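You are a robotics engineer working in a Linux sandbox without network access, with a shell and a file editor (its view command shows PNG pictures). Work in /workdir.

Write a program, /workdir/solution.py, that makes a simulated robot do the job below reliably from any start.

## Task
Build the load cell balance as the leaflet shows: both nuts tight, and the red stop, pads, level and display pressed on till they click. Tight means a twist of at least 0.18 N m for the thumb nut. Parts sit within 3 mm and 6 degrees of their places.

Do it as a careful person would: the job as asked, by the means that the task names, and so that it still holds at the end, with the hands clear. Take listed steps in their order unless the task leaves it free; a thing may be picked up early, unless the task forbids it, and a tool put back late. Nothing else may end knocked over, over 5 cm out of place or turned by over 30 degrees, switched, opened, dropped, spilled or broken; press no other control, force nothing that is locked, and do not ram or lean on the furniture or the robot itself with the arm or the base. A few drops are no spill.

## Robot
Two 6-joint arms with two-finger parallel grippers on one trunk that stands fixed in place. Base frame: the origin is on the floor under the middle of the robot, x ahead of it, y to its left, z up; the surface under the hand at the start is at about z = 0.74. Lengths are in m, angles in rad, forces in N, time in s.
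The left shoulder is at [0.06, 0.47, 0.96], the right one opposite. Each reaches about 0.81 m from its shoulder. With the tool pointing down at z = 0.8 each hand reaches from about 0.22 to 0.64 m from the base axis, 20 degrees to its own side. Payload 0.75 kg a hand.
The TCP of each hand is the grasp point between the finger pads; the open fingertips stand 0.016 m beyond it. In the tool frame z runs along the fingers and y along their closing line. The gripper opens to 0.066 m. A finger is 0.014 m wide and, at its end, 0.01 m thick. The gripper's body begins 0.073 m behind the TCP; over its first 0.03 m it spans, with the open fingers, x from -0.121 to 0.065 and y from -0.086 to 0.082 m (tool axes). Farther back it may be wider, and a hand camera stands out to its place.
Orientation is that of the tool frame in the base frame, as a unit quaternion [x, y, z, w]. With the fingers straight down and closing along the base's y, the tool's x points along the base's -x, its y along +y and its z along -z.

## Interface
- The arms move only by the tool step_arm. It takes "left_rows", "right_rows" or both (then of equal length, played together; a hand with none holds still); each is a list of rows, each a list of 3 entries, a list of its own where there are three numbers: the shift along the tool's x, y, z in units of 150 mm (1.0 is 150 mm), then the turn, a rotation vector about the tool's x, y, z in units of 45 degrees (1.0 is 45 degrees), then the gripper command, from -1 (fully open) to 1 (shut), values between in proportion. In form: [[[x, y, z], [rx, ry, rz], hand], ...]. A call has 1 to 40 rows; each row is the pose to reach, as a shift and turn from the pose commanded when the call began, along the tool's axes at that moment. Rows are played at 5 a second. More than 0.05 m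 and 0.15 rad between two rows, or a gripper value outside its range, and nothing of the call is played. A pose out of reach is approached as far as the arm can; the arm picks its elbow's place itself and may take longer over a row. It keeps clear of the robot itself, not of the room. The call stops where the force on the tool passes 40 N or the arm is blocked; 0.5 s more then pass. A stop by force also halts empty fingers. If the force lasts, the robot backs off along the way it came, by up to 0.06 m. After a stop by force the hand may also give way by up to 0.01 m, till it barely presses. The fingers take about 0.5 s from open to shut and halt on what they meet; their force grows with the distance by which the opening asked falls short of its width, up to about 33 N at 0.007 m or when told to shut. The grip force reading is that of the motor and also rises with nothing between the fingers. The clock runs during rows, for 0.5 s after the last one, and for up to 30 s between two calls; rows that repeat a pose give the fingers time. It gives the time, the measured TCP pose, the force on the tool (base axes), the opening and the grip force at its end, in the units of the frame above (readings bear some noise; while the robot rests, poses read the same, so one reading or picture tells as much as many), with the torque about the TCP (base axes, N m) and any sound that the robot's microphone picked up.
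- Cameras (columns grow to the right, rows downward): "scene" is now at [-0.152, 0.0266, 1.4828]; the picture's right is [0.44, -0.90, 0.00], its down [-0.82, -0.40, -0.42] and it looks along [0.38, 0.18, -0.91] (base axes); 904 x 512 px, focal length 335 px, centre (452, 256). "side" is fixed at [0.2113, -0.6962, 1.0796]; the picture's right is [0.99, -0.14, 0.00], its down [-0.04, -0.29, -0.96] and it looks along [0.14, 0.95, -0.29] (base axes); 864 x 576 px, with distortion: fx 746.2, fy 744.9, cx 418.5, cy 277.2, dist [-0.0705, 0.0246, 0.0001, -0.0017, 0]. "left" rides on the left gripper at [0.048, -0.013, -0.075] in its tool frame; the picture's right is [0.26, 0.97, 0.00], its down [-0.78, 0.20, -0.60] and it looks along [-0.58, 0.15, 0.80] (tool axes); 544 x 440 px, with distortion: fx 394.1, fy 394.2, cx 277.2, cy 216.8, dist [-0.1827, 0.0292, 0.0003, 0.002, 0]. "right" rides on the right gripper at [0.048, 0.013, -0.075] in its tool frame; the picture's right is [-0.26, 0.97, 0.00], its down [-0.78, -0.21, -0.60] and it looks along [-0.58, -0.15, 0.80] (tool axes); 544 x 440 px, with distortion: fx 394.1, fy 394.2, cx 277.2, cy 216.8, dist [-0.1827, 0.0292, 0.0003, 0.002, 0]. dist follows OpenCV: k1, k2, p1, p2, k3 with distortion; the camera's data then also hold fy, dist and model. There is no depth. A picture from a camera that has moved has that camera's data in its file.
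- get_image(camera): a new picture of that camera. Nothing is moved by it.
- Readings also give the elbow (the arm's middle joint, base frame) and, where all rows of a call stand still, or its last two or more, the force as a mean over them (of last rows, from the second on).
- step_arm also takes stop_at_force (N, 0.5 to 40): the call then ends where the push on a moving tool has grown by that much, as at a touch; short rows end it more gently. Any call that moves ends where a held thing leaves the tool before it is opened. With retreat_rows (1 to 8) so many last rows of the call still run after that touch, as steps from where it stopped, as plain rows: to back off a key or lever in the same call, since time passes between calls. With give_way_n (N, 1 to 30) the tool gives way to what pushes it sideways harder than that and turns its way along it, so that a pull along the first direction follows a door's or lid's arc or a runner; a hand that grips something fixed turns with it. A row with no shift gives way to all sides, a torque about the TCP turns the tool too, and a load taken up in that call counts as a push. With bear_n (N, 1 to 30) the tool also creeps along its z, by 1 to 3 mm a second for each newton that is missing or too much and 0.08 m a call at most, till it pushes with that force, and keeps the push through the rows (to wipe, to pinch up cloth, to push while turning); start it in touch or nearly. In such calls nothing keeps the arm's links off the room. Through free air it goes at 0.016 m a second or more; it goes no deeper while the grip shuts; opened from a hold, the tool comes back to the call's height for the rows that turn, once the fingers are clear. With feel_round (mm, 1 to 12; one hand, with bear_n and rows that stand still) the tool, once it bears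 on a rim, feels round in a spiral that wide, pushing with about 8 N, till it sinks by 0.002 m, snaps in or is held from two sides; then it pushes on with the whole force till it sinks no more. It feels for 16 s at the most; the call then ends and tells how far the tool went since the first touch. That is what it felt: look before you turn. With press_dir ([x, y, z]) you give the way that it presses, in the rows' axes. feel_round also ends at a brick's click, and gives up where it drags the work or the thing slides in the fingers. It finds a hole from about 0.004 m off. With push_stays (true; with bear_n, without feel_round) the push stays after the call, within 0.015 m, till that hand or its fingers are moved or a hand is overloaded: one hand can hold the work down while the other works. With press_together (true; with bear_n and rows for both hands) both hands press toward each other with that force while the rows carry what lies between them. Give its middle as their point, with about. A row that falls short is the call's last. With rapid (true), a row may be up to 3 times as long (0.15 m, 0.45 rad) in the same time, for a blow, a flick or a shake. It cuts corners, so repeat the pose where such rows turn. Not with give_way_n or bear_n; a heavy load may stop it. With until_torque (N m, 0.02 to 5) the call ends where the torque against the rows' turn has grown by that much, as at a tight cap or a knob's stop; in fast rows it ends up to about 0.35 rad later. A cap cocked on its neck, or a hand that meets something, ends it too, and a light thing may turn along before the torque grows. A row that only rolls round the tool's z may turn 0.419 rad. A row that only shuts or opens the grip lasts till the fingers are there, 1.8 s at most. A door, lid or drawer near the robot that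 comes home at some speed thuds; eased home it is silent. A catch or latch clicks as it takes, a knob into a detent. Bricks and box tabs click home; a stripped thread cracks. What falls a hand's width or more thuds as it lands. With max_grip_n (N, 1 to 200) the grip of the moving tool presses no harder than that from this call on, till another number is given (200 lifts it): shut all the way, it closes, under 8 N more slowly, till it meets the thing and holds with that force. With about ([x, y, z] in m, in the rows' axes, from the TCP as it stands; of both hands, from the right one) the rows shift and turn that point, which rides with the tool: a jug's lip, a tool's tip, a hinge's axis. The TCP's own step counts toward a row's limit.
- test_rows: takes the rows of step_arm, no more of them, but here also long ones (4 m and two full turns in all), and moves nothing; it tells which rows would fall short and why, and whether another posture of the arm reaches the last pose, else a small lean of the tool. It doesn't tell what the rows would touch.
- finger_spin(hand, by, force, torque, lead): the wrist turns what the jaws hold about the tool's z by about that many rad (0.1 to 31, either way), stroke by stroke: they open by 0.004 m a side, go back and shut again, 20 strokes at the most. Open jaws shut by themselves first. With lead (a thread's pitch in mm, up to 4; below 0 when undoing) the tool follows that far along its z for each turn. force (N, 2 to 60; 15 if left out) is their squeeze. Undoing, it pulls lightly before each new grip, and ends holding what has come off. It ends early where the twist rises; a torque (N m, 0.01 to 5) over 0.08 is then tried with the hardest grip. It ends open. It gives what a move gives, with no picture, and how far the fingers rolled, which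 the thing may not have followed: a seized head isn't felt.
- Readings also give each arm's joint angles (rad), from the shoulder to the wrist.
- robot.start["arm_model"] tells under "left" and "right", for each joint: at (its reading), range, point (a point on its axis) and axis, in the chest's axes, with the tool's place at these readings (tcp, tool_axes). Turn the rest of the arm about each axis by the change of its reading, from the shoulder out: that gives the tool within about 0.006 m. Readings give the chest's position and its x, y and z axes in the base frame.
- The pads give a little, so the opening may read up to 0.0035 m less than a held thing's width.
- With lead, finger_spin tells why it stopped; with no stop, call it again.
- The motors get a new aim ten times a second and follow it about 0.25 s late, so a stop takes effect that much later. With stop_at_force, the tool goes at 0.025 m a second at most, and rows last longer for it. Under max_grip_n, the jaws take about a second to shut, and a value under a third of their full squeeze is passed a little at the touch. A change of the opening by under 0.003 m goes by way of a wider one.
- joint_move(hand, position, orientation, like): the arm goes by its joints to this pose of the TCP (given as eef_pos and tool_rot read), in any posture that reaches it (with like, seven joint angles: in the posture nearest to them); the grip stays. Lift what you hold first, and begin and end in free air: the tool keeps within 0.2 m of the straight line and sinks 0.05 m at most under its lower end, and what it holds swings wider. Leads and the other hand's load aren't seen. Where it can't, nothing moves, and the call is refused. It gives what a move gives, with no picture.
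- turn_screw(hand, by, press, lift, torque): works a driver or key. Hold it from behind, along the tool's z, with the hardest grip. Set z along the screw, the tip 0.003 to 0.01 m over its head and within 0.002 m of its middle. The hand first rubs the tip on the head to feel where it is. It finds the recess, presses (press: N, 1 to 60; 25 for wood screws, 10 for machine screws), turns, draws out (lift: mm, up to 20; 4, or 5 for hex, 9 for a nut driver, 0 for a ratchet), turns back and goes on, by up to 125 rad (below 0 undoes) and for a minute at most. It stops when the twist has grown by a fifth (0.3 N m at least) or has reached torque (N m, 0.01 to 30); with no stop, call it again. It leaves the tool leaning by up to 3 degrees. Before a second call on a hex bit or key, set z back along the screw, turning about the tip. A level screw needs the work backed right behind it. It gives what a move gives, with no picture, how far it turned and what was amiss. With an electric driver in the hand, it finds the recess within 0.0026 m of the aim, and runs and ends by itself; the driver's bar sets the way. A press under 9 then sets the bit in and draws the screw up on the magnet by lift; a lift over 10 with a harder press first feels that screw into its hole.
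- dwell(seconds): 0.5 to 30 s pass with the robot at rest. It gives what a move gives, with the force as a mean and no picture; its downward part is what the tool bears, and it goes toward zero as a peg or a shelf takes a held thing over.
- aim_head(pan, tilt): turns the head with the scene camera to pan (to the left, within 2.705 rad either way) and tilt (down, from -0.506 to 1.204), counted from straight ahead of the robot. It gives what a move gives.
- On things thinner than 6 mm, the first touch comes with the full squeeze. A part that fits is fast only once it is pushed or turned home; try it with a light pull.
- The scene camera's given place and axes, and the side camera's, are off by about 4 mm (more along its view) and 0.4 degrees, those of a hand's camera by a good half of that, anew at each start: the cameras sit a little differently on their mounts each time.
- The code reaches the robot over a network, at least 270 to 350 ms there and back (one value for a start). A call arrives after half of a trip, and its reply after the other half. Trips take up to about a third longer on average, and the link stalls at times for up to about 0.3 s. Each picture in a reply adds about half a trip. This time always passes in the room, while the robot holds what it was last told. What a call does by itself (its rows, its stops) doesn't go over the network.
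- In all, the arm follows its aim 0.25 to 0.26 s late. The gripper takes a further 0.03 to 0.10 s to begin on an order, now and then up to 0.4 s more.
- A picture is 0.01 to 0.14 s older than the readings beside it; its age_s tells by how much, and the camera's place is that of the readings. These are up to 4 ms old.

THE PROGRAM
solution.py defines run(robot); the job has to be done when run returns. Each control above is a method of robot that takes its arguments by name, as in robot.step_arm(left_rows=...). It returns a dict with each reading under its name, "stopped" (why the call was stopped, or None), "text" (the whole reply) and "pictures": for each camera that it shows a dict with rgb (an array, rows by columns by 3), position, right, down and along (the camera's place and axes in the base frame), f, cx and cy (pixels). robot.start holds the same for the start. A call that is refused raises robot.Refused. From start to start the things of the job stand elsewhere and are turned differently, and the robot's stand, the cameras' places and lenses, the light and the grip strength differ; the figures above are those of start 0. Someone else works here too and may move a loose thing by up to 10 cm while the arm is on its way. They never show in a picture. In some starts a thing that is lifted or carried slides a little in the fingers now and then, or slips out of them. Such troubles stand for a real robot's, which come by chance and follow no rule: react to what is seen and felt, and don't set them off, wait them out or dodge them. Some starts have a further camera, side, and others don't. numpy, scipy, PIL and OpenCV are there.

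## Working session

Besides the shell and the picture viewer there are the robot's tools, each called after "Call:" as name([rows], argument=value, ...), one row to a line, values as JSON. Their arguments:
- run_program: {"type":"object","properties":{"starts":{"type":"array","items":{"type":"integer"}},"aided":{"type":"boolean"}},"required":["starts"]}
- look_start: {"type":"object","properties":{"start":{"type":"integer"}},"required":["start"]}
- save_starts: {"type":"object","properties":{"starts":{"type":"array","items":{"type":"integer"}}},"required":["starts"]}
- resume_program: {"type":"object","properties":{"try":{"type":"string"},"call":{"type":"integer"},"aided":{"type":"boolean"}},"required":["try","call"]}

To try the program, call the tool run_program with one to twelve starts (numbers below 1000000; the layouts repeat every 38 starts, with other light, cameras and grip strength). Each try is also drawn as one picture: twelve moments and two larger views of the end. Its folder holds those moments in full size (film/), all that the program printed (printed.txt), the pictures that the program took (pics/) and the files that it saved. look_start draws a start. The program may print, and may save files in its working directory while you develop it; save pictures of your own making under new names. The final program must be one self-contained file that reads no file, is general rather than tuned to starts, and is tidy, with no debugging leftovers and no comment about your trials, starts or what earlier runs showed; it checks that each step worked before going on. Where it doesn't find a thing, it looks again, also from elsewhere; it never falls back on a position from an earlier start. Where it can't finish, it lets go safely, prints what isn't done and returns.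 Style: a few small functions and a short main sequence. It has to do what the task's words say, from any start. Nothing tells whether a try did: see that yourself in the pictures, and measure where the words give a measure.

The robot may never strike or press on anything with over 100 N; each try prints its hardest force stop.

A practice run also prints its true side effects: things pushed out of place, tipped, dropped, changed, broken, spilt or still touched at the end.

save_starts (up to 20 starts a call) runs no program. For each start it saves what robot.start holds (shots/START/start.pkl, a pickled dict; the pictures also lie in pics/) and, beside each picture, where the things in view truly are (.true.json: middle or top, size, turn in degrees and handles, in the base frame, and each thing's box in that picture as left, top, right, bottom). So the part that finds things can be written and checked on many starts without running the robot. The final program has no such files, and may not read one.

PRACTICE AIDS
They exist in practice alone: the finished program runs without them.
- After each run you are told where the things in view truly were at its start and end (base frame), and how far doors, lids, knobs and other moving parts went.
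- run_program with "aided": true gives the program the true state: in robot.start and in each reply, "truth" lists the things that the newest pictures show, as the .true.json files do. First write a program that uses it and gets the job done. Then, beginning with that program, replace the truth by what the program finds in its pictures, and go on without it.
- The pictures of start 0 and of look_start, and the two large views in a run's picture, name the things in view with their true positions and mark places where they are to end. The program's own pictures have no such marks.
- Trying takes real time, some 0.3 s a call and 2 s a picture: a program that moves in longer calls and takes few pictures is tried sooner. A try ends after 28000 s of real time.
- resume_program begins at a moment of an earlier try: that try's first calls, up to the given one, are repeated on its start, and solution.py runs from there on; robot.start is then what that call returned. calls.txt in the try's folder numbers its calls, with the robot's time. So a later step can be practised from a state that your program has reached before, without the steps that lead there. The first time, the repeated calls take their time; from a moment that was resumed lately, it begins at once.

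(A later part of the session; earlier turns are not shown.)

```bash
cd /workdir; cat src/f_move.py src/g_survey.py
```

```text
# ---------------------------------------------------------------- getting about

PLATE_SPREAD = [0.3] * 3 + [0.0015] * 3


def routes(arm, goal):
    """Straight ways from the tool to a goal, with the wrist rolling evenly, early or late."""
    start = arm.tool
    first, last = arm.solve(start), arm.solve(goal)
    count = int(max(norm((goal - start)[:3, 3]) / 28, abs(last - first).max() / 0.12)) + 2
    for pace in (lambda s: s), (lambda s: 1 - (1 - s) ** 3), (lambda s: s ** 3):
        yield [frame(arm.poses(arm.error, first + np.r_[[s] * 5, pace(s)] * (last - first))[0][:3, :3],
                     (start + s * (goal - start))[:3, 3]) for s in np.linspace(0, 1, count)]


def travel(bench, arm, goal, floor=TABLE + 30):
    """Goes to a goal, lifting the hand and its load just clear of what lies between."""
    room, points = Room(bench, bench.held and bench.held[0]), hand_points(OPEN)
    if bench.held:
        thing, grasp = bench.held
        points = np.vstack([hand_points(grasp.width), apply(inv(grasp.hold), thing.kind.sole)])
    route = min(routes(arm, goal), key=lambda route: sum(max(0, overlap(room.wide, apply(pose, points)) - 30)
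                                                         for pose in route) / len(route))
    heights = np.maximum(np.minimum(room.wide, np.maximum(widen(room.known, 12), TABLE + 60)) + 14, floor)
    needs = [max(0, overlap(heights, apply(pose, points))) for pose in route]
    route = [at(z=min(max(needs[:k + 2]), max(needs[max(0, k - 1):]))) @ pose for k, pose in enumerate(route)]
    arm.parked = False
    arm.follow([*arm.line(arm.tool, route[0], 25, gently=False), *map(arm.solve, route[1:-1]), *arm.line(route[-1], goal, 25)])


def park(bench, arm):
    if not arm.parked:
        travel(bench, arm, at(*arm.shoulder[:3, 3] + (280, 0, 60)) @ DOWN, TABLE + 140)
        arm.parked = True


def call_up(bench, arm):
    """Makes room for one arm to work."""
    bench.arm = arm
    for other in bench.arms:
        if other is not arm:
            park(bench, other)


def view_from(bench, arm, target, back, side, height):
    """A picture with a target in its clear part, from a place on the way to the arm's shoulder."""
    way = target[:2] - arm.shoulder[:2, 3]
    ahead = at(*arm.shoulder[:2, 3], TABLE) @ rz(np.arctan2(way[1], way[0]))
    place = apply(ahead, (min(norm(way), 600) - back, side, height))
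    x, y, z = target - place
    call_up(bench, arm)
    travel(bench, arm, at(*place) @ rz(np.arctan2(y, x)) @ ry(0.42 - np.arctan2(np.hypot(x, y) + 48, 75 - z)) @ DOWN,
           TABLE + min(height, 140) - 25)
    return arm.look()


def calibrate(bench, arm):
    """Learns an arm's errors from pictures of its own fingers and of the base."""
    plate, fingers, plates = bench.plate, 0, 0
    for place in (70, 0, 190), (60, 100, 130), (180, 0, 130), (60, -100, 130), (70, 0, 110):
        view = view_from(bench, arm, plate[:3, 3], *place)
        fit = view.fit(plate_shape, plate, [25] * 3 + [0.1] * 3, 60, (0,) if plates else (-0.06, 0, 0.06))
        note("calib", view, BASE, fit, plate)
        plates += fit.hits > 80 and arm.learn(view, fit, plate, PLATE_SPREAD)
        if fingers < 2:
            view.free[3:-3, 3:-3] = 1
            fit = view.fit(finger_shape(arm.gap), view.pose @ inv(nudge(arm.error[6:12]) @ arm.mount), MOUNT_SPREAD, 24)
            fingers += fit.share > 0.8 and arm.learn(view, fit, None, PLATE_SPREAD)
    say("calibrated", arm.side, plates, fingers, arm.error[:6] * 1000, arm.error[6:9], arm.error[12:15])
    if plates < 3 or not fingers:
        raise Trouble("the %s hand cannot make out the base" % arm.side)
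    arm.calibrated = True


# ---------------------------------------------------------------- surveying the bench

MAP_POINTS = np.dstack(np.meshgrid(*map(np.arange, MAP_SHAPE[::-1]))) * CELL_SIZE + MAP_CORNER


def from_above(view, image, z):
    """What a picture shows of each cell of the map, at a height."""
    return sample(image, view.project(np.dstack([MAP_POINTS, np.full(MAP_SHAPE, z)])))


def colours_of(view):
    """Masks of the picture by colour, with the green of the bench as the measure."""
    logs = np.log(view.image + 8)
    tint = np.dstack([logs[..., 0] - logs[..., 1], logs[..., 1] - logs[..., 2], logs.mean(2)])
    bench = from_above(view, tint, TABLE).reshape(-1, 3)
    red, yellow, light = np.moveaxis(tint - np.median(bench[(bench[:, 0] < -0.09) & (bench[:, 1] > 0.03)], 0), 2, 0)
    hue, strength = np.degrees(np.arctan2(yellow, red)), np.hypot(red, yellow)

    def hues(low, high, least):
        return (hue > low) & (hue < high) & (strength > least)
    green = (strength < 0.085) & (abs(light + 0.1) < 0.8)
    masks = {"red": hues(-20, 17, 0.45), "orange": hues(17, 46, 0.4), "brass": hues(46, 75, 0.35),
             "lime": hues(70, 130, 0.15) & (light > 0.15), "blue": hues(-150, -95, 0.3), "grey": strength < 0.33,
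             "black": (light < -0.4) & (strength < 0.4), "white": (light > 0.25) & (red < 0.3) & (yellow > -0.3)}
    return {"green": green * view.free, **{name: (mask & ~green) * view.free for name, mask in masks.items()}}


def stencil(bodies, grow):
    """A kernel on the map's grid that covers the bodies' footprint and a margin round it."""
    half = int(max(norm(body[:, :2], axis=1).max() for body in bodies) / CELL_SIZE) + 10
    fine = np.zeros((6 * half + 3,) * 2, np.uint8)
    for body in bodies:
        cv2.fillConvexPoly(fine, cv2.convexHull(np.round(body[:, :2] * 3 / CELL_SIZE + 3 * half + 1).astype(np.int32)), 1)
    near = cv2.distanceTransform(1 - fine, cv2.DIST_L2, 5) * CELL_SIZE / 3 <= grow
    return cv2.resize(near.astype(np.float32), None, fx=1 / 3, fy=1 / 3, interpolation=cv2.INTER_AREA)


def matches(view, colours, kind, ground):
    """The poses on the bench at which a kind of part shows, best first, with their scores."""
    height = kind.bodies[0][:, 2].max()
    layers = [(from_above(view, np.minimum(sum(colours[name] for name in names.split()), 1), TABLE + height / 2), share)
              for names, share in kind.paint.items()]
    ground, scores = from_above(view, ground, TABLE + height / 2), []
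    yaws = [0] if kind.turns == 24 else np.arange(0, 2 * np.pi / kind.turns / kind.guises, np.pi / 30)
    for yaw in yaws:
        bodies = Thing(kind, rz(yaw)).bodies
        inside, ring = stencil(bodies, 0), stencil(bodies, 0.4 * height + 10) - stencil(bodies, 0.4 * height + 3)
        shares = [np.minimum(cv2.filter2D(layer, -1, inside / inside.sum()) / share, 1) for layer, share in layers]
        scores.append(np.prod(shares, 0) * cv2.filter2D(ground, -1, ring / ring.sum()) ** 2)
    score, turn, found = np.max(scores, 0), np.argmax(scores, 0), []
    while score.max() > 0.12 and len(found) < 8:
        cell = np.unravel_index(score.argmax(), MAP_SHAPE)
        found.append((score[cell], at(*MAP_POINTS[cell], TABLE) @ rz(yaws[turn[cell]])))
        cv2.circle(score, cell[::-1], int(4 + norm(kind.corners[:, :2], axis=1).max() / CELL_SIZE), 0, -1)
    return found


def find_base(view):
    colours = colours_of(view)
    fits = [view.fit(plate_shape, pose @ at(z=PLATE_TOP) @ rz(turn), [8, 8, 0.1, 0.001, 0.001, 0.1])
            for score, pose in matches(view, colours, BASE, colours["green"])[:1] if score > 0.4 for turn in (0, np.pi)]
    if not fits:
        raise Trouble("the base is not to be seen")

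    def darkness(fit):
        return -sample(view.image, view.project(apply(fit.pose, prism(BRACKET_RIMS, 0, 4, DARK, np.zeros(3))[:, :3]))[None]).mean()
    pose = max(fits, key=darkness).pose
    return at(*pose[:2, 3], TABLE + PLATE_TOP) @ rz(yaw_of(pose))


def find_parts(bench, view, kinds):
    """The loose parts of these kinds that may show in a picture, with their scores."""
    for thing in bench.built.values():
        for body in thing.bodies:
            view.hide(body, 1)
    colours, unknown = colours_of(view), view.free.copy()
    view.hide(apply(bench.plate, PLATE_BODIES[0]), 1)
    ground = np.maximum.reduce([colours["green"], colours["white"] * (1 - view.free), 1 - unknown])
    colours.update({name: colours[name] * view.free for name in ("white", "grey")})
    for kind in kinds:
        for score, pose in matches(view, colours, kind, ground):
            sightline = (view.pose - pose)[:3, 3]
            raised = at(*sightline * PLATE_TOP / sightline[2]) @ pose
            on_base = (abs((inv(bench.plate) @ raised)[:2, 3]) < PLATE_BODIES[0].max(0)[:2]).all()
            doubts = sum(norm((pose - miss.pose)[:2, 3]) < 20 for miss in bench.misses if miss.kind is kind)
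            yield score * 0.6 ** doubts, Thing(kind, raised if on_base else pose)


def find_clutter(bench, view):
    """How high the things that are no part of the job can be at the most."""
    for body in bench.bodies():
        view.hide(body, 2)
    green = colours_of(view)["green"]
    other = cv2.morphologyEx(view.free - green, cv2.MORPH_OPEN, np.ones((2, 2)))
    solid = np.cumprod([from_above(view, other, TABLE + z) > 0.5 for z in range(4, 240, 12)], 0)
    off_bench = np.cumsum(from_above(view, green, TABLE) > 0.5, 1) < 3
    return (TABLE + np.where(off_bench, 2, 12 * solid.sum(0))).astype(np.float32)


class Bench:
    """What is known of the bench, and the arms that work at it."""

    def __init__(self, robot):
        self.robot, self.arms = robot, [Arm(robot, "left"), Arm(robot, "right")]
        self.plate, self.clutter = None, np.full(MAP_SHAPE, TABLE, np.float32)
        self.loose, self.built = [], {}
        self.held = None    # a loose thing and its grasp
        self.taken_from = None
        self.arm = None     # the arm that worked last
        self.misses = []    # things that were not where they seemed to be

    @property
    def to_do(self):
        return [step for step in STEPS if step.name not in self.built]

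    def bodies(self, but=None, ahead=0):
        things = [thing for thing in [*self.loose, *self.built.values()] if thing is not but]
        things += [Thing(step.kind, self.seat(step)) for step in self.to_do[:ahead]]
        base = [] if self.plate is None else [apply(self.plate, body) for body in PLATE_BODIES]
        return base + [body for thing in things for body in thing.bodies]

    def seat(self, step):
        if step.host in self.built:
            return self.built[step.host].pose @ step.place
        return next((self.seat(host) for host in STEPS if host.name == step.host), self.plate) @ step.place

    def allow_for_sliding(self, spread):
        """Doubts the arms' poses anew, since they are reckoned from a base that may have slid."""
        for arm in self.arms:
            link = inv(arm.shoulder) @ self.plate
            change = np.array([twist(link @ nudge(step) @ inv(link)) for step in np.diag([1, 1, 0.1, 0, 0, 0.01]) * spread])
            arm.doubt[12:, 12:] += change.T @ change

    def head_picture(self, pan):
        for arm in self.arms:
            park(self, arm)
        self.robot.aim_head(pan=pan, tilt=0.9)
        return self.robot.get_image(camera="scene")["pictures"]["scene"]

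    def views(self, picture):
        """The view from the head, then views from the hands."""
        yield View(picture)
        for arm, (x, y) in itertools.product(self.arms, [(100, 60), (-40, 60), (60, 330)]):
            if arm.calibrated:
                yield view_from(self, arm, self.plate[:3, 3] + (x, arm.sign * y, 0), 130, 0, 230)

    def survey(self, pan, needed):
        """Finds the parts that are still to be mounted, looking on till one of the needed kind shows."""
        picture, found = self.head_picture(pan), []
        if self.plate is None:
            self.plate = find_base(View(picture))
        counts = Counter(step.kind for step in self.to_do)
        for view in self.views(picture):
            found += find_parts(self, view, counts)
            if any(score > 0.35 and thing.kind is needed for score, thing in found):
                break
        self.loose = []
        for score, thing in sorted(found, key=lambda match: -match[0]):
            if counts[thing.kind] and all(norm((thing.pose - other.pose)[:2, 3]) > 20 for other in self.loose):
                counts[thing.kind] -= 1
                self.loose.append(thing)
                say("found", thing.kind.name, round(score, 2), thing.pose[:3, 3].round(), round(np.degrees(yaw_of(thing.pose))))
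        self.clutter = find_clutter(self, View(picture))
```

```bash
cd /workdir; cat src/h_hand.py src/i_job.py
```

```text
# ---------------------------------------------------------------- looking closely

LOOSE_SPREAD = [25, 25, 1.2, 0.003, 0.003, 0.3]
HELD_SPREADS = ([1.5, 0.7, 1.0, 0.02, 0.02, 0.02], 12), ([5, 1.5, 5, 0.08, 0.2, 0.05], 45)
BUILT_SPREAD = [1.3, 1.3, 0.6, 0.004, 0.004, 0.025]
NUT_SPREAD = [2, 2, 2, 0.002, 0.002, 0.002]


def quality(fit):
    return fit.share * fit.hits


def sight(bench, arm, thing, roughly):
    """Corrects the pose of a loose part by a picture from the hand; tells whether it changed much."""
    view, kind = arm.look(), thing.kind
    turns = (-0.2, 0, 0.2) if roughly and kind.turns < 24 else (0,)
    guises = [rz(2 * np.pi * k / kind.guises / kind.turns) for k in range(kind.guises if roughly else 1)]
    fit = max((view.fit(kind.shape, thing.pose @ guise, LOOSE_SPREAD, 60 if roughly else 15, turns) for guise in guises),
              key=quality)
    note("sight", view, kind, fit, thing.pose)
    if fit.share < 0.55:
        bench.misses.append(thing)
        raise Trouble("the %s is not where it seemed to be" % kind.name)
    change = twist(inv(thing.pose) @ fit.pose)
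    thing.pose = at(*fit.pose[:3, 3]) @ rz(yaw_of(fit.pose))
    return norm(change[:2]) > 10 or abs(change[5]) > 0.15


def see_held(view, thing, grasp):
    """Corrects how a part lies in the fingers, and marks what it covers."""
    tool, kind = grasp.arm.tool, thing.kind
    pose, pinch = tool @ inv(grasp.hold), tool @ at(*PINCH)
    tight, wide = (max((view.fit(kind.shape, pose @ rz(turn), spread, span, axes=pinch) for turn in {0, grasp.skew}), key=quality)
                   for spread, span in HELD_SPREADS)
    fit = wide if quality(wide) > 1.4 * quality(tight) else tight
    note("held" if fit is tight else "held wide", view, kind, fit, pose)
    if fit.share < 0.4:
        raise Trouble("the %s is not to be seen in the fingers" % kind.name)
    thing.pose, grasp.hold, grasp.skew = fit.pose, inv(fit.pose) @ tool, 0
    for body in thing.bodies:
        view.hide(body)


def see_base(bench, arm, view):
    """Corrects the arm's errors by what shows of the base."""
    free = view.free.copy()
    for thing in bench.built.values():
        for body in thing.bodies:
            view.hide(body)
    fit = max((view.fit(plate_shape, bench.plate, [3, 3, 1.5, 0.005, 0.005, 0.02], span) for span in (0, 18)), key=quality)
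    learnt = fit.hits > 15 and arm.learn(view, fit, bench.plate, PLATE_SPREAD)
    note("plate %s" % learnt, view, BASE, fit, bench.plate)
    view.free = free


def see_built(bench, view, name):
    """Corrects the pose of a part of the balance; tells whether it shows where it should."""
    thing, names = bench.built[name], list(bench.built)
    for later in names[names.index(name) + 1:]:
        for body in bench.built[later].bodies:
            view.hide(body)
    spread = NUT_SPREAD if thing.kind is NUT else BUILT_SPREAD
    fit = max((view.fit(thing.kind.shape, thing.pose, spread, span) for span in (0, 18)), key=quality)
    note("built", view, thing.kind, fit, thing.pose)
    shows = fit.share > 0.5 and fit.hits > 14
    if shows:
        thing.pose = fit.pose
    return shows


# ---------------------------------------------------------------- handling parts

def approach(bench, thing, grasp):
    """Goes to a loose part by sight; tells whether it lies as the grasp expects."""
    arm, back = grasp.arm, 40 + 0.6 * np.ptp(thing.kind.corners[:, 0])
    call_up(bench, arm)
    arm.opening = OPEN
    travel(bench, arm, thing.pose @ grasp.hold @ at(0.4 * back - 18, 0, -back))
    if sight(bench, arm, thing, True):
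        return False
    arm.opening = grasp.opening
    arm.move(thing.pose @ grasp.hold @ at(z=-26), 20)
    return not sight(bench, arm, thing, False)


def pick(bench, thing, grasp):
    arm, tool = grasp.arm, thing.pose @ grasp.hold
    arm.settle(tool @ at(z=-24), 2.5)
    arm.move(tool, 6, free=False)
    if (arm.tool - tool)[2, 3] > 5:
        raise Trouble("something is in the way beside the %s" % thing.kind.name)
    arm.settle(tool, 0.8 if thing.kind is NUT else 2)
    arm.grip(0)
    say("grip", arm.gap, grasp.width, twist(inv(tool) @ arm.tool)[:3])
    if not max(1, grasp.width - 4) < arm.gap < grasp.opening - 10 + 10 * abs(grasp.skew):
        raise Trouble("the fingers missed the %s" % thing.kind.name)
    grasp.hold, arm.clicked = inv(thing.pose) @ arm.tool, False
    bench.held, bench.taken_from = (thing, grasp), thing.pose
    arm.move(at(z=22) @ arm.tool, 8)
    see_held(arm.look(), thing, grasp)


def let_go(bench, rise=32):
    (_, grasp), bench.held = bench.held, None
    arm = grasp.arm
    arm.relax()
    arm.grip(grasp.opening - 2)
    arm.move(at(z=rise) @ arm.tool, 10)


def set_down(bench, spot):
    thing, grasp = bench.held
    arm = grasp.arm
    travel(bench, arm, at(z=20) @ spot @ grasp.hold)
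    arm.move(at(z=-4) @ spot @ grasp.hold, 3, free=False)
    thing.pose = spot
    let_go(bench)


def line_up(bench, step, place, rise, offset=(0, 0)):
    """Brings the held part over its seat by sight; gives the tool's pose with the part seated."""
    thing, grasp = bench.held
    arm = grasp.arm
    view = arm.look()
    see_held(view, thing, grasp)
    see_base(bench, arm, view)
    if step.host != "base":
        see_built(bench, view, step.host)
    tool = at(*offset) @ bench.seat(step) @ place @ grasp.hold
    if overlap(Room(bench, thing).known, apply(tool, hand_points(grasp.width))) > 1 or not arm.reaches(tool):
        raise Trouble("the %s has slid in the fingers" % step.kind.name)
    arm.settle(at(z=step.depth + rise) @ tool, 0.6 if rise < 4 else 3)
    say("lined", twist(inv(at(z=step.depth + rise) @ tool) @ arm.tool)[:3], arm.q[2])
    return tool


def lower(arm, tool, step):
    """Lowers a part over what holds it and presses it home; tells whether it got there."""
    first, last = step.depth - 4.5, 1 if step.kind is NUT else -18 if step.clicks else -4
    for goal in np.linspace(first, last, int((first - last) / (3 if step.clicks else 5)) + 2):
        try:
            arm.move(at(z=goal) @ tool, 3, free=False)
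        except Blocked:
            return step.clicks and arm.clicked
        height = (arm.tool - tool)[2, 3]
        say("lower", goal, (arm.tool - tool)[:3, 3], arm.reply[arm.side + "_contact_force"], arm.clicked)
        if step.clicks and arm.clicked:
            return True
        if height > max(goal + 6, 2.8) and not (step.kind is NUT and height < step.depth):
            return False
    return not step.clicks and height < (step.depth - 0.7 if step.kind is NUT else 2.8)


def insert(bench, step, place):
    """Lines the held part up and lowers it, feeling round its seat if it does not go on."""
    arm = bench.arm
    line_up(bench, step, place, 10)
    for offset in (0, 0), (0, 0), (1.3, 0), (-1.3, 0), (0, 1.3), (0, -1.3):
        tool = line_up(bench, step, place, 2.5, offset)
        if lower(arm, tool, step):
            return
        arm.move(at(z=step.depth + 10) @ tool, 6)
    raise Trouble("the %s does not go on" % step.name)


def fit_on(bench, step, pose):
    """Sets the held part on its seat, turned as the pose has it; a nut also gets its first turn."""
    thing, grasp = bench.held
    arm, place = grasp.arm, inv(bench.seat(step)) @ pose
    travel(bench, arm, at(z=step.depth + 10) @ pose @ grasp.hold @ at(z=-30))
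    try:
        insert(bench, step, place)
        if step.kind is NUT:
            arm.roll(min(arm.q[5] + 1.5, 2.9), 0.2, until_torque=0.15)
        let_go(bench)
    finally:
        if not (bench.held and arm.gap > 1) and (arm.clicked or not step.clicks):
            thing.pose = bench.seat(step) @ place @ at(z=5 * (step.kind is NUT))
            bench.built[step.name] = thing
            bench.loose.remove(thing)
        bench.allow_for_sliding(0.5)


def confirm(bench, name):
    """Checks by sight that a part sits on its seat."""
    arm = bench.arm
    for side in None, 0, 70, -70:
        view = arm.look() if side is None else view_from(bench, arm, bench.built[name].pose[:3, 3], 60, side, 170)
        see_base(bench, arm, view)
        if see_built(bench, view, name):
            return
    del bench.built[name]
    raise Trouble("the %s is not to be seen on its seat" % name)


# ---------------------------------------------------------------- screwing

def regrip(bench, name, hold, angle):
    """Opens the fingers round a nut, rolls the wrist back to an angle and shuts them again by sight."""
    arm, nut = bench.arm, bench.built[name]
    arm.relax()
    arm.grip(42)
    arm.roll(angle, 0.41)
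    if not see_built(bench, arm.look(), name):
        raise Trouble("the %s is not to be seen between the fingers" % name)
    tool = at(*nut.pose[:3, 3]) @ hold
    tool = tool @ rz(angle - arm.solve(tool)[5])
    arm.settle(tool, 0.8)
    arm.relax()
    arm.grip(0)
    say("regrip", (arm.tool - tool)[:3, 3], nut.pose[:3, 3], arm.gap, true("thumb nut"), true("base"))
    if abs(arm.gap - 24.7) > 2:
        raise Trouble("the fingers missed the %s" % name)


def screw(bench, step):
    """Runs a nut down its stud stroke by stroke, then tightens it in short efforts."""
    nut = bench.built[step.name]
    room = Room(bench, nut)
    options = [(*room.best(grasp, NUT, nut.pose), grasp) for grasp in grasps([bench.arm], NUT)]
    _, pose, grasp = min(options, key=lambda option: option[0] + 100 * option[2].lean ** 2)
    arm, tool = grasp.arm, pose @ grasp.hold
    hold, middle = at(*-pose[:3, 3]) @ tool, arm.solve(tool)[5]
    reach = np.interp(abs(grasp.lean), [0.04, 0.09, 0.2], [2.6, 1.4, 0.9])
    say("screw", np.degrees(grasp.lean), middle, reach, arm.solve(tool))
    arm.opening = 42
    travel(bench, arm, at(z=12) @ tool)
    efforts = []
    for _ in range(int(30 / reach) + 6):
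        snug = bool(efforts) and efforts[-1] > 0.1
        regrip(bench, step.name, hold, middle - (0.35 if snug else reach))
        before = arm.tool
        if snug:
            twists = [arm.roll(middle + angle, 0.05) and (arm.command[5] - arm.q[5]) * WRIST_STIFFNESS for angle in (-0.1, 0.1, 0.3)]
            efforts.append(max(twists))
            say("effort", np.array(twists), arm.reply[arm.side + "_torque"], (arm.tool - before)[:3, 3], arm.gap)
            if sum(effort >= TIGHT for effort in efforts) > 2:
                break
        elif not arm.roll(middle + reach, 0.25, until_torque=0.11):
            efforts.append(0.11)
        say("stroke", arm.q[5], (arm.tool - before)[:3, 3], arm.reply[arm.side + "_torque"], arm.gap, efforts)
    else:
        raise Trouble("the %s does not get tight" % step.name)
    bench.held = nut, grasp
    let_go(bench)
    bench.allow_for_sliding(3)
    confirm(bench, step.name)
    say("screwed", nut.pose[:3, 3], true("thumb nut"), true("base"), true("load cell"))

# ---------------------------------------------------------------- the job

@dataclass
class Step:
    name: str
    kind: Kind
    host: str           # the part that it goes on
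    place: np.ndarray   # its pose on that part
    depth: float        # how far above its seat it first touches
    clicks: bool = False


TIGHT = 0.18   # N m
ACROSS = rz(-np.pi / 2)
STEPS = [Step("red stop", STOP, "base", at(*PEG), 6, True),
         Step("first spacer", SPACER, "base", at(*STUD) @ ACROSS, 41),
         Step("load cell", CELL, "base", at(*STUD, 11.6) @ ACROSS @ at(53), 30),
         Step("first nut", NUT, "base", at(*STUD, 34.3), 7.5),
         Step("second spacer", SPACER, "load cell", at(53, 0, 22.7), 28.5),
         Step("carrier", CARRIER, "load cell", at(53, 0, 34.3), 17),
         Step("second nut", NUT, "carrier", at(z=9), 7.5),
         *[Step("pad %d" % (k + 1), PAD, "carrier", peg, 7, True) for k, peg in enumerate(CARRIER_PEGS)],
         Step("level", LEVEL, "base", at(*RING), 5, True),
         Step("display", DISPLAY, "base", at(*BRACKETS) @ ACROSS, 4, True),
         Step("pan", PAN, "carrier", at(z=28), 3)]


def mount(bench, step, thorough):
    """Takes a part of the step's kind to its seat."""
    for count in range(9):
        plan, grasp = choose(bench, thorough and count < 5)
        say(step.name, plan.kind.name, grasp.arm.side, round(np.degrees(grasp.lean)), grasp.skew, plan.thing.pose[:2, 3].round())
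        if approach(bench, plan.thing, grasp):
            pick(bench, plan.thing, grasp)
            _, pose, seated = plan.onward(grasp)
            if pose is None:
                raise Trouble("the %s cannot be set as it is held" % plan.kind.name)
            if seated:
                return fit_on(bench, step, pose)
            say("staging", pose[:3, 3])
            set_down(bench, pose)
    raise Trouble("the %s cannot be brought to its seat" % step.kind.name)


def free_hand(bench):
    """Takes the working hand up from the work, and sets down what it still holds."""
    arm = bench.arm
    if arm is None or arm.parked:
        return
    if not (bench.held and arm.gap > 1):
        bench.held = None
        arm.grip(max(arm.opening, arm.gap + 12))
    arm.move(at(z=35) @ arm.tool, 8, free=False)
    if bench.held:
        thing, grasp = bench.held
        room = Room(bench, thing)
        spots = [room.best(grasp, thing.kind, spot) for spot in room.free_spots(thing.kind, bench.plate[:2, 3])]
        _, spot = min(spots, key=lambda option: option[0], default=(0, None))
        set_down(bench, bench.taken_from if spot is None else spot)


def do(bench, step, attempt):
    if step.name not in bench.built:
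        if attempt or bench.plate is None:
            bench.survey(0.2 + 0.15 * (attempt // 2) * (-1) ** attempt, step.kind)
        for arm in bench.arms:
            if not arm.calibrated:
                calibrate(bench, arm)
        mount(bench, step, attempt < 2)
    confirm(bench, step.name)
    if step.kind is NUT:
        screw(bench, step)


def insist(bench, step):
    """Does a step, beginning anew after each trouble; tells whether it is done."""
    for attempt in range(7):
        try:
            if attempt:
                free_hand(bench)
            do(bench, step, attempt)
            return True
        except Trouble as trouble:
            print("%s: %s" % (step.name, trouble))
    return False


def withdraw(bench):
    for _ in range(3):
        try:
            free_hand(bench)
            for arm in bench.arms:
                park(bench, arm)
            return
        except Trouble as trouble:
            print("withdrawing: %s" % trouble)


def run(robot):
    bench = Bench(robot)
    for arm in bench.arms:
        arm.rest()
    left = [step.name for step in itertools.dropwhile(lambda step: insist(bench, step), STEPS)]
    withdraw(bench)
    print("Not done: " + ", ".join(left) if left else "The balance is built.")
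```

```bash
cd /workdir; cat dev/dbg.py dev/build.sh dev/notes.py dev/ed.py; ls runs | tail -30; cut -c1-200 runs/019_start46/log.txt | head -80
```

```text
# ---- development helpers
import pickle, os, time as _t
np.set_printoptions(precision=2,suppress=True,linewidth=200)
cv2.setNumThreads(1)
LOGF=[None]; NOTES=[]; KINDS={k.name:k for k in (STOP,SPACER,CELL,NUT,CARRIER,PAD,LEVEL,DISPLAY,PAN,BASE)}; B=[None]
_print=print
def log(*a):
    if LOGF[0] is None: LOGF[0]=open('log.txt','w')
    _print(*a,file=LOGF[0],flush=True)
def now(): return max(a.reply['time'] for a in B[0].arms)
def print(*a): _print('%.0f'%now(),*a); log('!!',*a)
def say(tag,*a): log(' ',tag,*[np.round(x,2) if isinstance(x,(np.ndarray,float)) else x for x in a])
def note(tag,view,kind,fit,prior):
    d=twist(inv(prior)@fit.pose); log('  [%d] %s %.2f %d'%(len(NOTES),tag,fit.share,fit.hits),d[:3].round(1),(d[3:]*1000).round())
    pickle.dump(dict(tag=tag,kind=kind.name,fit=fit.pose,prior=prior,share=fit.share,hits=fit.hits,pose=view.pose,focal=view.focal,centre=view.centre,dist=view.dist,tools=[a.tool for a in B[0].arms],truth=TRUTH.get('now'),
        jpg=cv2.imencode('.jpg',view.image.round().astype(np.uint8),[cv2.IMWRITE_JPEG_QUALITY,97,cv2.IMWRITE_JPEG_SAMPLING_FACTOR,cv2.IMWRITE_JPEG_SAMPLING_FACTOR_444])[1],free=cv2.imencode('.png',view.free.astype(np.uint8))[1]),open('notes.pkl','ab')); NOTES.append(tag)
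def extra(r): return [l for l in r['text'].split('\n') if not l.startswith(('left_','right_','chest','head','time','left joints','right joints'))]
def truth(robot,name,cam='scene',src=None):
    th=src if src is not None else robot.get_image(camera=cam)['truth']
    return [t for t in th if name in t['name']]
def keep(b,name):
    d=dict(arms=[{k:v for k,v in a.__dict__.items() if k not in('robot','reply','logged')} for a in b.arms],plate=b.plate,clutter=b.clutter,loose=[(t.kind.name,t.pose) for t in b.loose],built={k:(t.kind.name,t.pose) for k,t in b.built.items()})
    pickle.dump(d,open('%s.pkl'%name,'wb')); log('kept',name,'t=%.1f'%now(),'cpu %.0f'%_t.process_time())
FROM=None; TRUTH={}
import sys as _s
def hook(robot):
    get=robot.get_image
    def get_image(**k):
        r=get(**k); TRUTH['now']=r.get('truth') or []; return r
    robot.get_image=get_image
def true(name):
    c=B[0].arm.tool[:3,3]/1000; T=sorted([t for t in TRUTH.get('now',[]) if name in t['name']],key=lambda t:norm(np.array(t['centre'])-c))
    return '(%s %s)'%(' '.join('%.1f'%(1000*x) for x in T[0]['centre']),T[0]['yaw']) if T else ''
_read=Arm.read
def _rd(a,reply):
    _read(a,reply); s=a.side
    if reply.get('stopped'): log('   stopped:',reply['stopped'][:90])
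    if 'heard' in reply['text']: log('   ',[l for l in reply['text'].split('\n') if 'heard' in l])
    a.logged=reply
Arm.read=_rd
def _wrap(name):
    f=getattr(Arm,name)
    def g(a,*x,**k):
        out=f(a,*x,**k); r=a.reply; s=a.side; fr=_s._getframe(1); who=[]
        while fr and len(who)<4: who.append(fr.f_code.co_name); fr=fr.f_back
        pickle.dump(dict(side=s,t=r['time'],who=who,command=a.command,q=a.q,angles=r[s+'_joint angles'],force=r[s+'_contact_force'],torque=r[s+'_torque'],gap=a.gap,way=a.way,lag=a.lag.copy(),grip=r[s+'_finger_force']),open('moves.pkl','ab')); return out
    setattr(Arm,name,g)
_wrap('play'); _wrap('roll')
_init=Bench.__init__
def _new(b,robot):
    B[0]=b; hook(robot)
    if FROM is None or robot.start['time']<1: return _init(b,robot)
    d=pickle.load(open('/workdir/runs/'+FROM+'.pkl','rb')); b.robot=robot; b.arms=[]; b.held=None; b.misses=[]; b.arm=None
    for s in d['arms']:
        a=Arm.__new__(Arm); a.calibrated=True; a.parked=a.clicked=False; a.__dict__.update(s); a.robot=robot; a.read(robot.start); a.rest=(lambda a=a: a.__dict__.pop('rest')); b.arms.append(a); b.arm=b.arm if a.parked else a
    b.plate,b.clutter=d['plate'],d['clutter']; b.loose=[Thing(KINDS[k],p) for k,p in d['loose']]; b.built={n:Thing(KINDS[k],p) for n,(k,p) in d['built'].items()}
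    if b.clutter.shape!=MAP_SHAPE: b.clutter=np.full(MAP_SHAPE,TABLE,np.float32)
Bench.__init__=_new
_insist=insist; UNTIL=None
def insist(b,step):
    if step.name in b.built: return True
    ok=_insist(b,step); keep(b,step.name); return ok and step.name!=UNTIL
#!/bin/bash
# usage: build.sh [python lines to append]; build.sh final
cd /workdir; cat src/[a-z]_*.py > /tmp/all.py
if [ "$1" = final ]; then grep -vE '^\s*(say|note)\(' /tmp/all.py > solution.py; else (cat /tmp/all.py dev/dbg.py; echo "$1") > solution.py; fi
(cat /tmp/all.py; echo 'def say(*a): pass'; echo 'def note(*a): pass') > dev/sol.py; python3 -c "import ast;ast.parse(open('solution.py').read())"; wc -l solution.py
from viz import *
K={k.name:k for k in (STOP,SPACER,CELL,NUT,CARRIER,PAD,LEVEL,DISPLAY,PAN,BASE)}
def notes(run):
    f=open(f'/workdir/runs/{run}/notes.pkl','rb'); out=[]
    while True:
        try: out.append(pickle.load(f))
        except Exception: return out
def view(d):
    return vof(dict(d,image=cv2.imdecode(d['jpg'],1),free=cv2.imdecode(d['free'],0)))
def pic(d,label='',crop=300,scale=1.4):
    v=view(d); k=K[d['kind']]; u=v.project(apply(d['fit'],k.corners.mean(0)))
    im=draw(v,[(k.shape,d['fit'])],scale=2,crop=(u,crop) if crop else None)
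    im=cv2.resize(im,None,fx=scale/2,fy=scale/2,interpolation=cv2.INTER_AREA)
    cv2.putText(im,'%s %s %.2f %d'%(label,d['tag'],d['share'],d['hits']),(4,14),0,0.45,(0,255,255),1,cv2.LINE_AA); return im
if __name__=='__main__':
    ims=[]; crop=int(sys.argv[1])
    for a in sys.argv[2:]:
        run,ids=a.split(':'); r,s=run.split('/'); N=notes('%03d_start%s'%(int(r),s))
        ims+=[pic(N[int(i)],run+':'+i,crop,420/crop if crop else 0.8) for i in ids.split(',')]
    cols=min(len(ims),3 if len(ims)<=9 else 4)
    while len(ims)%cols: ims.append(ims[0]*0)
    cv2.imwrite('/tmp/n.png',np.vstack([np.hstack(ims[i:i+cols]) for i in range(0,len(ims),cols)]))
def sub(f,a,b):
    f='/workdir/src/'+f if '/' not in f else f
    s=open(f).read(); assert s.count(a)==1,(f,s.count(a),a); open(f,'w').write(s.replace(a,b))
def cut(f,a,b,new):
    """replace from the start of a up to the start of b (None: the end)"""
    f='/workdir/src/'+f if '/' not in f else f
    s=open(f).read(); i=s.index(a); j=len(s) if b is None else s.index(b,i+1); open(f,'w').write(s[:i]+new+s[j:])
011_start0
011_start5
012_start0
013_start0
014_start0
015_start0
016_start0
016_start26
017_start0
017_start1
017_start22
017_start27
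018_start0
018_start1
018_start26
018_start27
018_start3
018_start30
019_start0
019_start1
019_start27
019_start3
019_start30
019_start46
019_start48
019_start51
019_start52
019_start59
019_start60
019_start64
  found pan 1.0 [ 474. -188.  740.] 0
  found load cell 0.97 [282. 340. 740.] 96
  found thumb nut 0.92 [495. -35. 740.] 0
  found display 0.91 [462. 292. 740.] 174
  found level 0.91 [492. 112. 740.] 0
  found thumb nut 0.9 [465. 406. 740.] 0
  found spacer 0.88 [237.  79. 740.] 84
  found red stop 0.88 [345. 352. 740.] 0
  found spacer 0.88 [390. 406. 740.] 96
  found pad 0.87 [375. 289. 740.] 0
  found pad 0.85 [519.  52. 740.] 0
  found pad 0.83 [480.  25. 740.] 0
  found carrier 0.81 [ 294. -188.  740.] 24
  found pad 0.76 [585.  52. 740.] 0
  [0] calib 0.90 139 [ 2.9  6.7 -1.3] [ 3. 45. 70.]
  [1] calib 0.84 213 [-0.2 -0.5 -0.3] [ 1. -4.  1.]
  [2] calib 0.91 225 [ 0.2 -0.3  0.8] [-6.  5. -5.]
  [3] calib 0.95 247 [-0.4  0.5  0.2] [-3. -7. -1.]
  [4] calib 0.99 138 [-0.1 -0.2  0.3] [1. 4. 0.]
  calibrated left 5 2 [-19.48  -6.09   5.26  31.6  -27.32  38.56] [-3.56  2.46  1.92] [-10.55   3.54   0.9 ]
  [5] calib 0.96 191 [10.2  1.3 -1.1] [-13. -15.  66.]
  [6] calib 0.97 250 [ 0.3  0.1 -0.9] [4. 0. 2.]
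  [7] calib 0.98 235 [0.6 0.2 0.7] [-1. -1.  0.]
  [8] calib 0.92 279 [ 0.7  0.4 -0.2] [-1. -1. -2.]
  [9] calib 0.99 139 [-0.  -0.5  0.4] [-1.  4. -1.]
  calibrated right 5 2 [-11.89  -3.39   2.2   14.9    0.05  52.26] [2.44 1.71 0.16] [-13.91   3.61   0.48]
  red stop red stop left 0 0 [345. 352.]
  [10] sight 0.92 35 [ 0.   0.2 -0.2] [ 0. -0. -0.]
  [11] sight 0.95 36 [ 0.2 -0.  -0.1] [ 0. -0. -0.]
  grip 14.9 16 [-0.01 -0.35  0.26]
  [12] held 1.00 20 [ 0.2 -0.3 -0.1] [-1. -1. -0.]
  [13] held 1.00 20 [ 0.1  0.  -0.3] [-1. -2.  0.]
  [14] plate True 0.95 36 [ 0.1 -0.6 -0. ] [ 0.  0. -2.]
  lined [2.   0.4  3.47] 1.0
  [15] held 1.00 20 [-0.1  0.   0.1] [1. 0. 0.]
  [16] plate False 1.00 15 [0.1 0.  0. ] [ 0. -0. -2.]
  lined [-0.24  0.26  0.37] 0.99
  lower 1.5 [ 0.21 -0.04  0.45] [1.5, -2.1, 3.4] False
    ['heard: snap']
  lower -1.29 [ 0.31 -0.22 -0.26] [-2.8, 0.0, 5.2] True
  [17] plate True 1.00 25 [-0.2  0.  -0. ] [ 0.  0. -2.]
  [18] built 1.00 38 [ 0.  -0.4 -0.3] [-0. -0. -0.]
kept red stop t=122.8 cpu 17
  first spacer spacer left 0 0 [390. 406.]
  [19] sight 1.00 114 [-3.  -0.2  0.4] [-0. -0. 20.]
  [20] sight 0.95 108 [-0.3 -0.3  0. ] [-0. -1. -0.]
  grip 25.2 26 [ 0.34 -0.16  0.76]
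  [21] held 0.69 62 [ 0.4 -0.  -0.3] [ 2. -2.  0.]
  [22] held 0.55 50 [-0.2 -0.  -0.5] [ 6. 10. -1.]
  [23] plate True 0.94 116 [ 0.2 -1.2 -0.3] [ 2. -2.  1.]
  lined [-0.63 -0.34 -2.51] 1.43
  [24] held 0.59 53 [ 0.1 -0.  -0. ] [-3.  1. -1.]
  [25] plate True 0.91 86 [-0.1 -0.2 -0.2] [ 1. -2.  0.]
  lined [ 0.73 -0.39  0.77] 1.43
  lower 36.5 [-0.14  0.27 37.38] [0.4, 0.7, 4.0] False
  lower 32.0 [ 0.42 -0.17 32.7 ] [0.7, -1.5, 3.8] False
  lower 27.5 [ 0.4 -0.1 27.5] [0.6, 0.1, 3.5] False
  lower 23.0 [-0.12 -0.18 22.97] [-0.9, 0.4, 3.7] False
  lower 18.5 [ 0.14  0.27 17.9 ] [-1.4, 1.6, 3.8] False
  lower 14.0 [-0.27  0.55 14.19] [-2.5, 0.7, 3.8] False
  lower 9.5 [ 0.19  0.01 10.41] [1.8, -1.5, 4.1] False
  lower 5.0 [ 0.15 -0.03  6.04] [1.8, -2.2, 3.4] False
  lower 0.5 [0.34 0.08 1.66] [-6.0, 6.6, 3.6] False
  lower -4.0 [ 0.12 -0.08 -0.16] [-1.7, 0.4, 11.4] False
  [26] plate True 0.92 68 [-0.3  0.7  0.3] [-1.  1. -2.]
  [27] built 0.81 92 [-0.8 -0.3 -0.1] [-0. -1.  2.]
kept first spacer t=186.7 cpu 24
  load cell load cell left -8 0 [282. 340.]
  [28] sight 0.94 165 [-1.   6.3  0.3] [   0.   -0. 3105.]
  load cell load cell left 0 0 [276. 338.]
  [29] sight 0.69 120 [ 0.4  0.4 -0.3] [   -1.     0. -3141.]
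  load cell load cell left -8 0 [276. 338.]
  [30] sight 0.94 161 [ 0.8  0.4 -0.3] [   -0.    -0. -3141.]
  load cell load cell left 0 0 [276. 339.]
  [31] sight 0.72 125 [0.8 0.6 0. ] [   1.   -0. 3141.]
  load cell load cell left -8 0 [277. 338.]
  [32] sight 0.92 160 [0.6 0.6 0. ] [   -0.    -0. -3141.]
  load cell load cell left 0 0 [276. 339.]
  [33] sight 0.72 125 [0.5 0.4 0. ] [   1.   -0. 3141.]
  load cell load cell left -8 0 [276. 338.]
```

```bash
cd /workdir; dev/py dev/notes.py 0 19/46:28,29,30 19/60:28,29,30; grep -n -A12 "load cell load cell" runs/019_start60/log.txt | head -30 | cut -c1-150
```

```text
74:  load cell load cell left 10 0 [402. 265.]
75-  [31] sight 0.97 182 [-3.3  3.5  0.5] [   -1.     0. -3098.]
76:  load cell load cell left 10 0 [398. 262.]
77-  [32] sight 0.72 133 [-1.7 -0.5  0.4] [   1.   -0. 3142.]
78:  load cell load cell left 10 0 [398. 264.]
79-  [33] sight 0.99 185 [-1.6 -0.4 -0.3] [   1.   -0. 3141.]
80:  load cell load cell left 10 0 [398. 262.]
81-  [34] sight 0.73 136 [-1.5 -0.1  0.3] [   -1.     0. -3141.]
82:  load cell load cell left 10 0 [398. 264.]
83-  [35] sight 0.98 185 [-1.7 -0.1 -0.2] [   1.    0. 3141.]
84:  load cell load cell left 10 0 [398. 262.]
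85-  [36] sight 0.73 137 [-1.7 -0.1  0.2] [   -1.     0. -3141.]
86:  load cell load cell left 10 0 [398. 264.]
87-  [37] sight 0.96 180 [-2.5 -0.2  0.1] [  -0.    0. 3141.]
88:  load cell load cell left 10 0 [398. 261.]
89-  [38] sight 0.72 134 [-2.4 -0.2 -0.1] [   -1.    -0. -3141.]
90-!! load cell: the load cell cannot be brought to its seat
91-  found pan 1.0 [ 603. -182.  740.] 0
92-  found display 0.99 [627. -53. 740.] 126
93-  found load cell 0.96 [402. 268. 740.] 84
94-  found thumb nut 0.93 [351. 124. 740.] 0
95-  found carrier 0.92 [ 396. -305.  740.] 84
96-  found spacer 0.88 [507. 241. 740.] 36
97-  found pad 0.77 [600. 160. 740.] 0
98-  found level 0.74 [711. 319. 740.] 0
99-  found thumb nut 0.73 [585. 289. 740.] 0
100-  found pad 0.72 [ 405. -122.  740.] 0
--
103:  load cell load cell left 10 0 [402. 268.]
104-  [39] sight 0.98 181 [-6.   3.1  0.4] [   -1.     0. -3099.]
```

View /tmp/n.png

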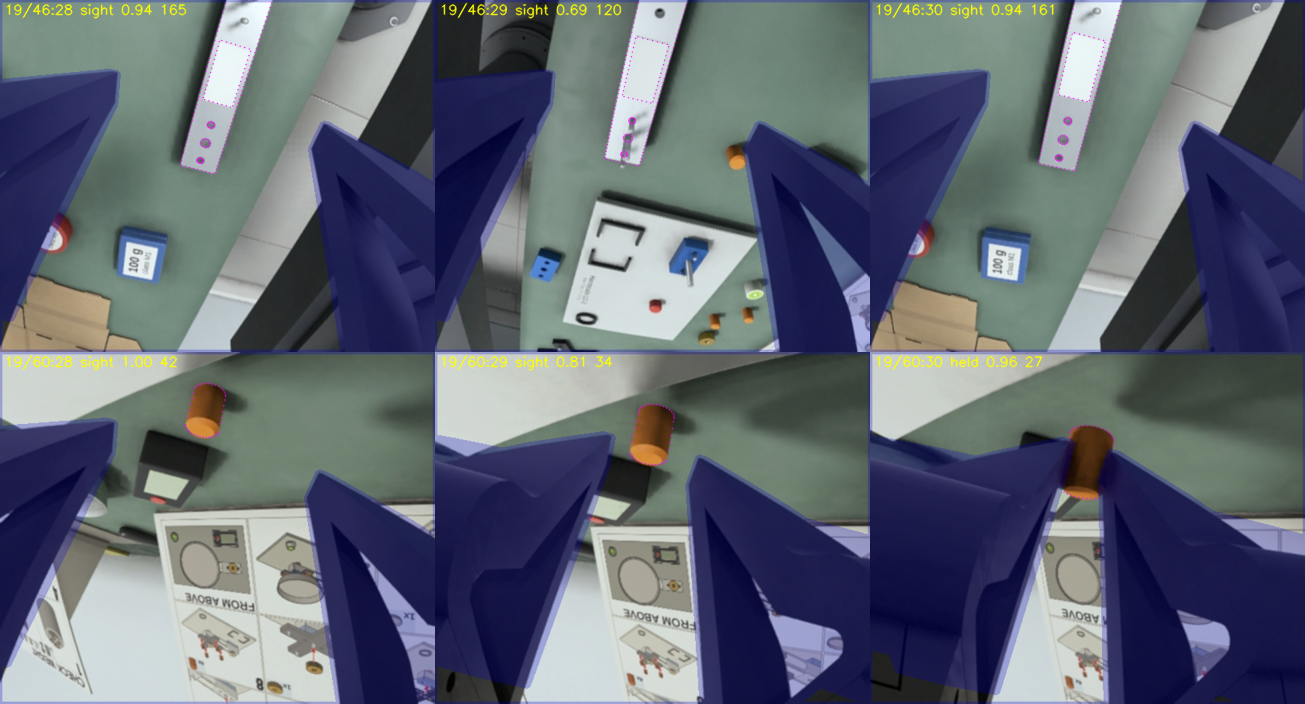

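```bash
cd /workdir; grep -n '!!' runs/019_start64/log.txt | head; sed -n '/kept first spacer/,$p' runs/019_start64/log.txt | grep -v found | cut -c1-130 | head -70
```

```text
108:!! load cell: the load cell does not go on
150:!! load cell: the load cell is not to be seen in the fingers
249:!! Not done: first nut, second spacer, carrier, second nut, pad 1, pad 2, pad 3, pad 4, level, display, pan
kept first spacer t=193.0 cpu 23
  load cell load cell left -16 0 [465. 205.]
  [28] sight 0.82 141 [2.9 1.2 1.6] [ -0.   0. -70.]
  [29] sight 0.68 108 [ 0.4 -0.2 -0.8] [-0. -1.  0.]
  grip 27.6 28 [-0.25 -2.01  0.06]
  [30] held 0.66 94 [-0.1  1.8 -0.7] [-10.  -3.  -4.]
  [31] held 0.44 62 [-0.1  0.  -0.5] [ 7.  8. -3.]
  [32] plate True 0.80 70 [ 0.2  0.5 -0.3] [ 1. -2.  5.]
  lined [-0.67  1.21  2.63] 0.81
  [33] held 0.52 73 [0.2 0.2 0.1] [ 6. -7.  0.]
  [34] plate True 0.82 62 [-0.   0.3  0.3] [ 0. -2.  4.]
  lined [ 0.81 -0.03 -0.23] 0.8
  lower 25.5 [-0.1  -0.77 28.52] [1.1, -1.4, 6.3] False
  lower 20.58 [ 2.44 -1.88 28.31] [-4.7, 2.1, 5.1] False
  [35] held 0.47 66 [-0.1  0.2  0.4] [ 3. 13.  3.]
  [36] plate True 0.79 59 [-0.1  0.  -0. ] [ 0. -1.  3.]
  lined [-1.98  2.17  1.94] 0.83
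  lower 25.5 [ 1.4   0.31 29.06] [-12.9, 10.2, 1.7] False
  lower 20.58 [ 2.15 -0.9  27.62] [-11.2, 9.6, 4.8] False
  [37] held wide 0.54 76 [-1.4  0.2 -1. ] [ 5. 65.  1.]
  [38] plate True 0.82 62 [-0.3 -0.1 -0.1] [ 0. -1.  2.]
  lined [-0.52 -0.83  0.43] 0.87
  lower 25.5 [ 1.21  0.03 29.24] [3.9, -0.7, 5.6] False
  lower 20.58 [ 1.29 -0.48 29.04] [-10.6, 9.3, 6.4] False
  [39] held 0.55 77 [-0.4  0.1 -0.2] [ 5. 19. -1.]
  [40] plate True 0.79 58 [-0.3 -0.  -0.2] [ 0. -1.  1.]
  lined [ 0.01 -0.5  -0.33] 0.9
  lower 25.5 [ 1.28 -0.89 30.14] [-1.9, 1.4, 5.4] False
  lower 20.58 [ 2.22 -1.64 29.99] [-2.1, 1.5, 7.3] False
  [41] held 0.51 72 [-0.1  0.1 -0. ] [ 3.  7. -0.]
  [42] plate True 0.79 57 [-0.2  0.1 -0.2] [-0. -1.  2.]
  lined [-1.51  1.01  1.73] 0.9
  lower 25.5 [ 0.11 -0.83 29.53] [0.6, 1.2, 6.0] False
  lower 20.58 [ 0.91 -2.03 28.3 ] [-3.6, 1.9, 8.3] False
  [43] held 0.43 61 [0.1 0.  0.4] [ 1. -0.  0.]
  [44] plate True 0.79 58 [-0.1  0.2 -0.1] [-0. -1.  2.]
  lined [ 0.01 -0.27 -0.32] 0.89
  lower 25.5 [ 1.46 -1.88 28.17] [-14.4, 9.9, 3.2] False
  lower 20.58 [ 1.72 -2.65 27.46] [-3.6, 1.9, 7.9] False
!! load cell: the load cell does not go on
  load cell load cell left -16 0 [468. 205.]
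  [45] sight 0.84 142 [2.7 2.4 1.5] [ -0.   0. -62.]
  [46] sight 0.68 108 [ 0.4 -0.2 -1.1] [-0. -1.  0.]
  grip 27.6 28 [-1.5  -0.48 -1.9 ]
  [47] held 0.65 90 [-0.4  0.5 -0.5] [-5. -4. -1.]
  [48] held 0.48 67 [ 0.1 -0.  -0.6] [ 5.  0. -3.]
  [49] plate True 0.82 75 [ 0.2 -0.   0. ] [ 0. -2.  1.]
  lined [-0.65  0.88  2.68] 0.79
  [50] held 0.53 73 [ 0.   0.1 -0. ] [ 3. -1.  0.]
  [51] plate True 0.79 64 [-0.2  0.2  0.3] [-0. -2.  1.]
  lined [-0.15 -0.45  0.02] 0.81
  lower 25.5 [ 0.21  0.64 29.01] [-6.4, 4.5, 4.1] False
  lower 20.58 [ 1.71 -1.32 27.05] [-12.8, 10.5, 4.1] False
  [52] held wide 0.50 71 [-1.7  0.4 -1.1] [19. 84. -2.]
  [53] plate True 0.80 66 [-0.1  0.2 -0.1] [ 0. -1.  0.]
  lined [-0.84  0.55 -0.69] 0.87
  lower 25.5 [-0.23  1.13 29.08] [-2.6, 3.7, 5.4] False
  lower 20.58 [ 3.04 -1.92 28.33] [-7.2, 5.9, 5.3] False
  [54] held 0.45 64 [0.2 0.1 0.5] [1. 3. 1.]
  [55] plate True 0.79 58 [-0.2 -0.2  0.2] [-0. -0. -0.]
  lined [-1.13 -0.48 -0.05] 0.86
  lower 25.5 [ 1.33  0.14 28.72] [-0.1, 0.9, 5.7] False
  lower 20.58 [ 2.67 -1.79 27.09] [-6.3, 4.5, 4.5] False
  [56] held wide 0.56 80 [-2.5  0.4 -2.1] [ 18. 114.  -1.]
  [57] plate True 0.79 58 [-0.1 -0.1 -0.1] [ 0. -1. -0.]
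  lined [-1.39  1.24  2.  ] 0.96
  lower 25.5 [ 0.69 -0.72 30.24] [-12.2, 8.5, 3.8] False
  lower 20.58 [ 1.81 -1.94 28.5 ] [3.0, -3.1, 7.0] False
  [58] held 0.40 57 [-0.7  0.   0.9] [ 1. 17. -1.]
!! load cell: the load cell is not to be seen in the fingers
```

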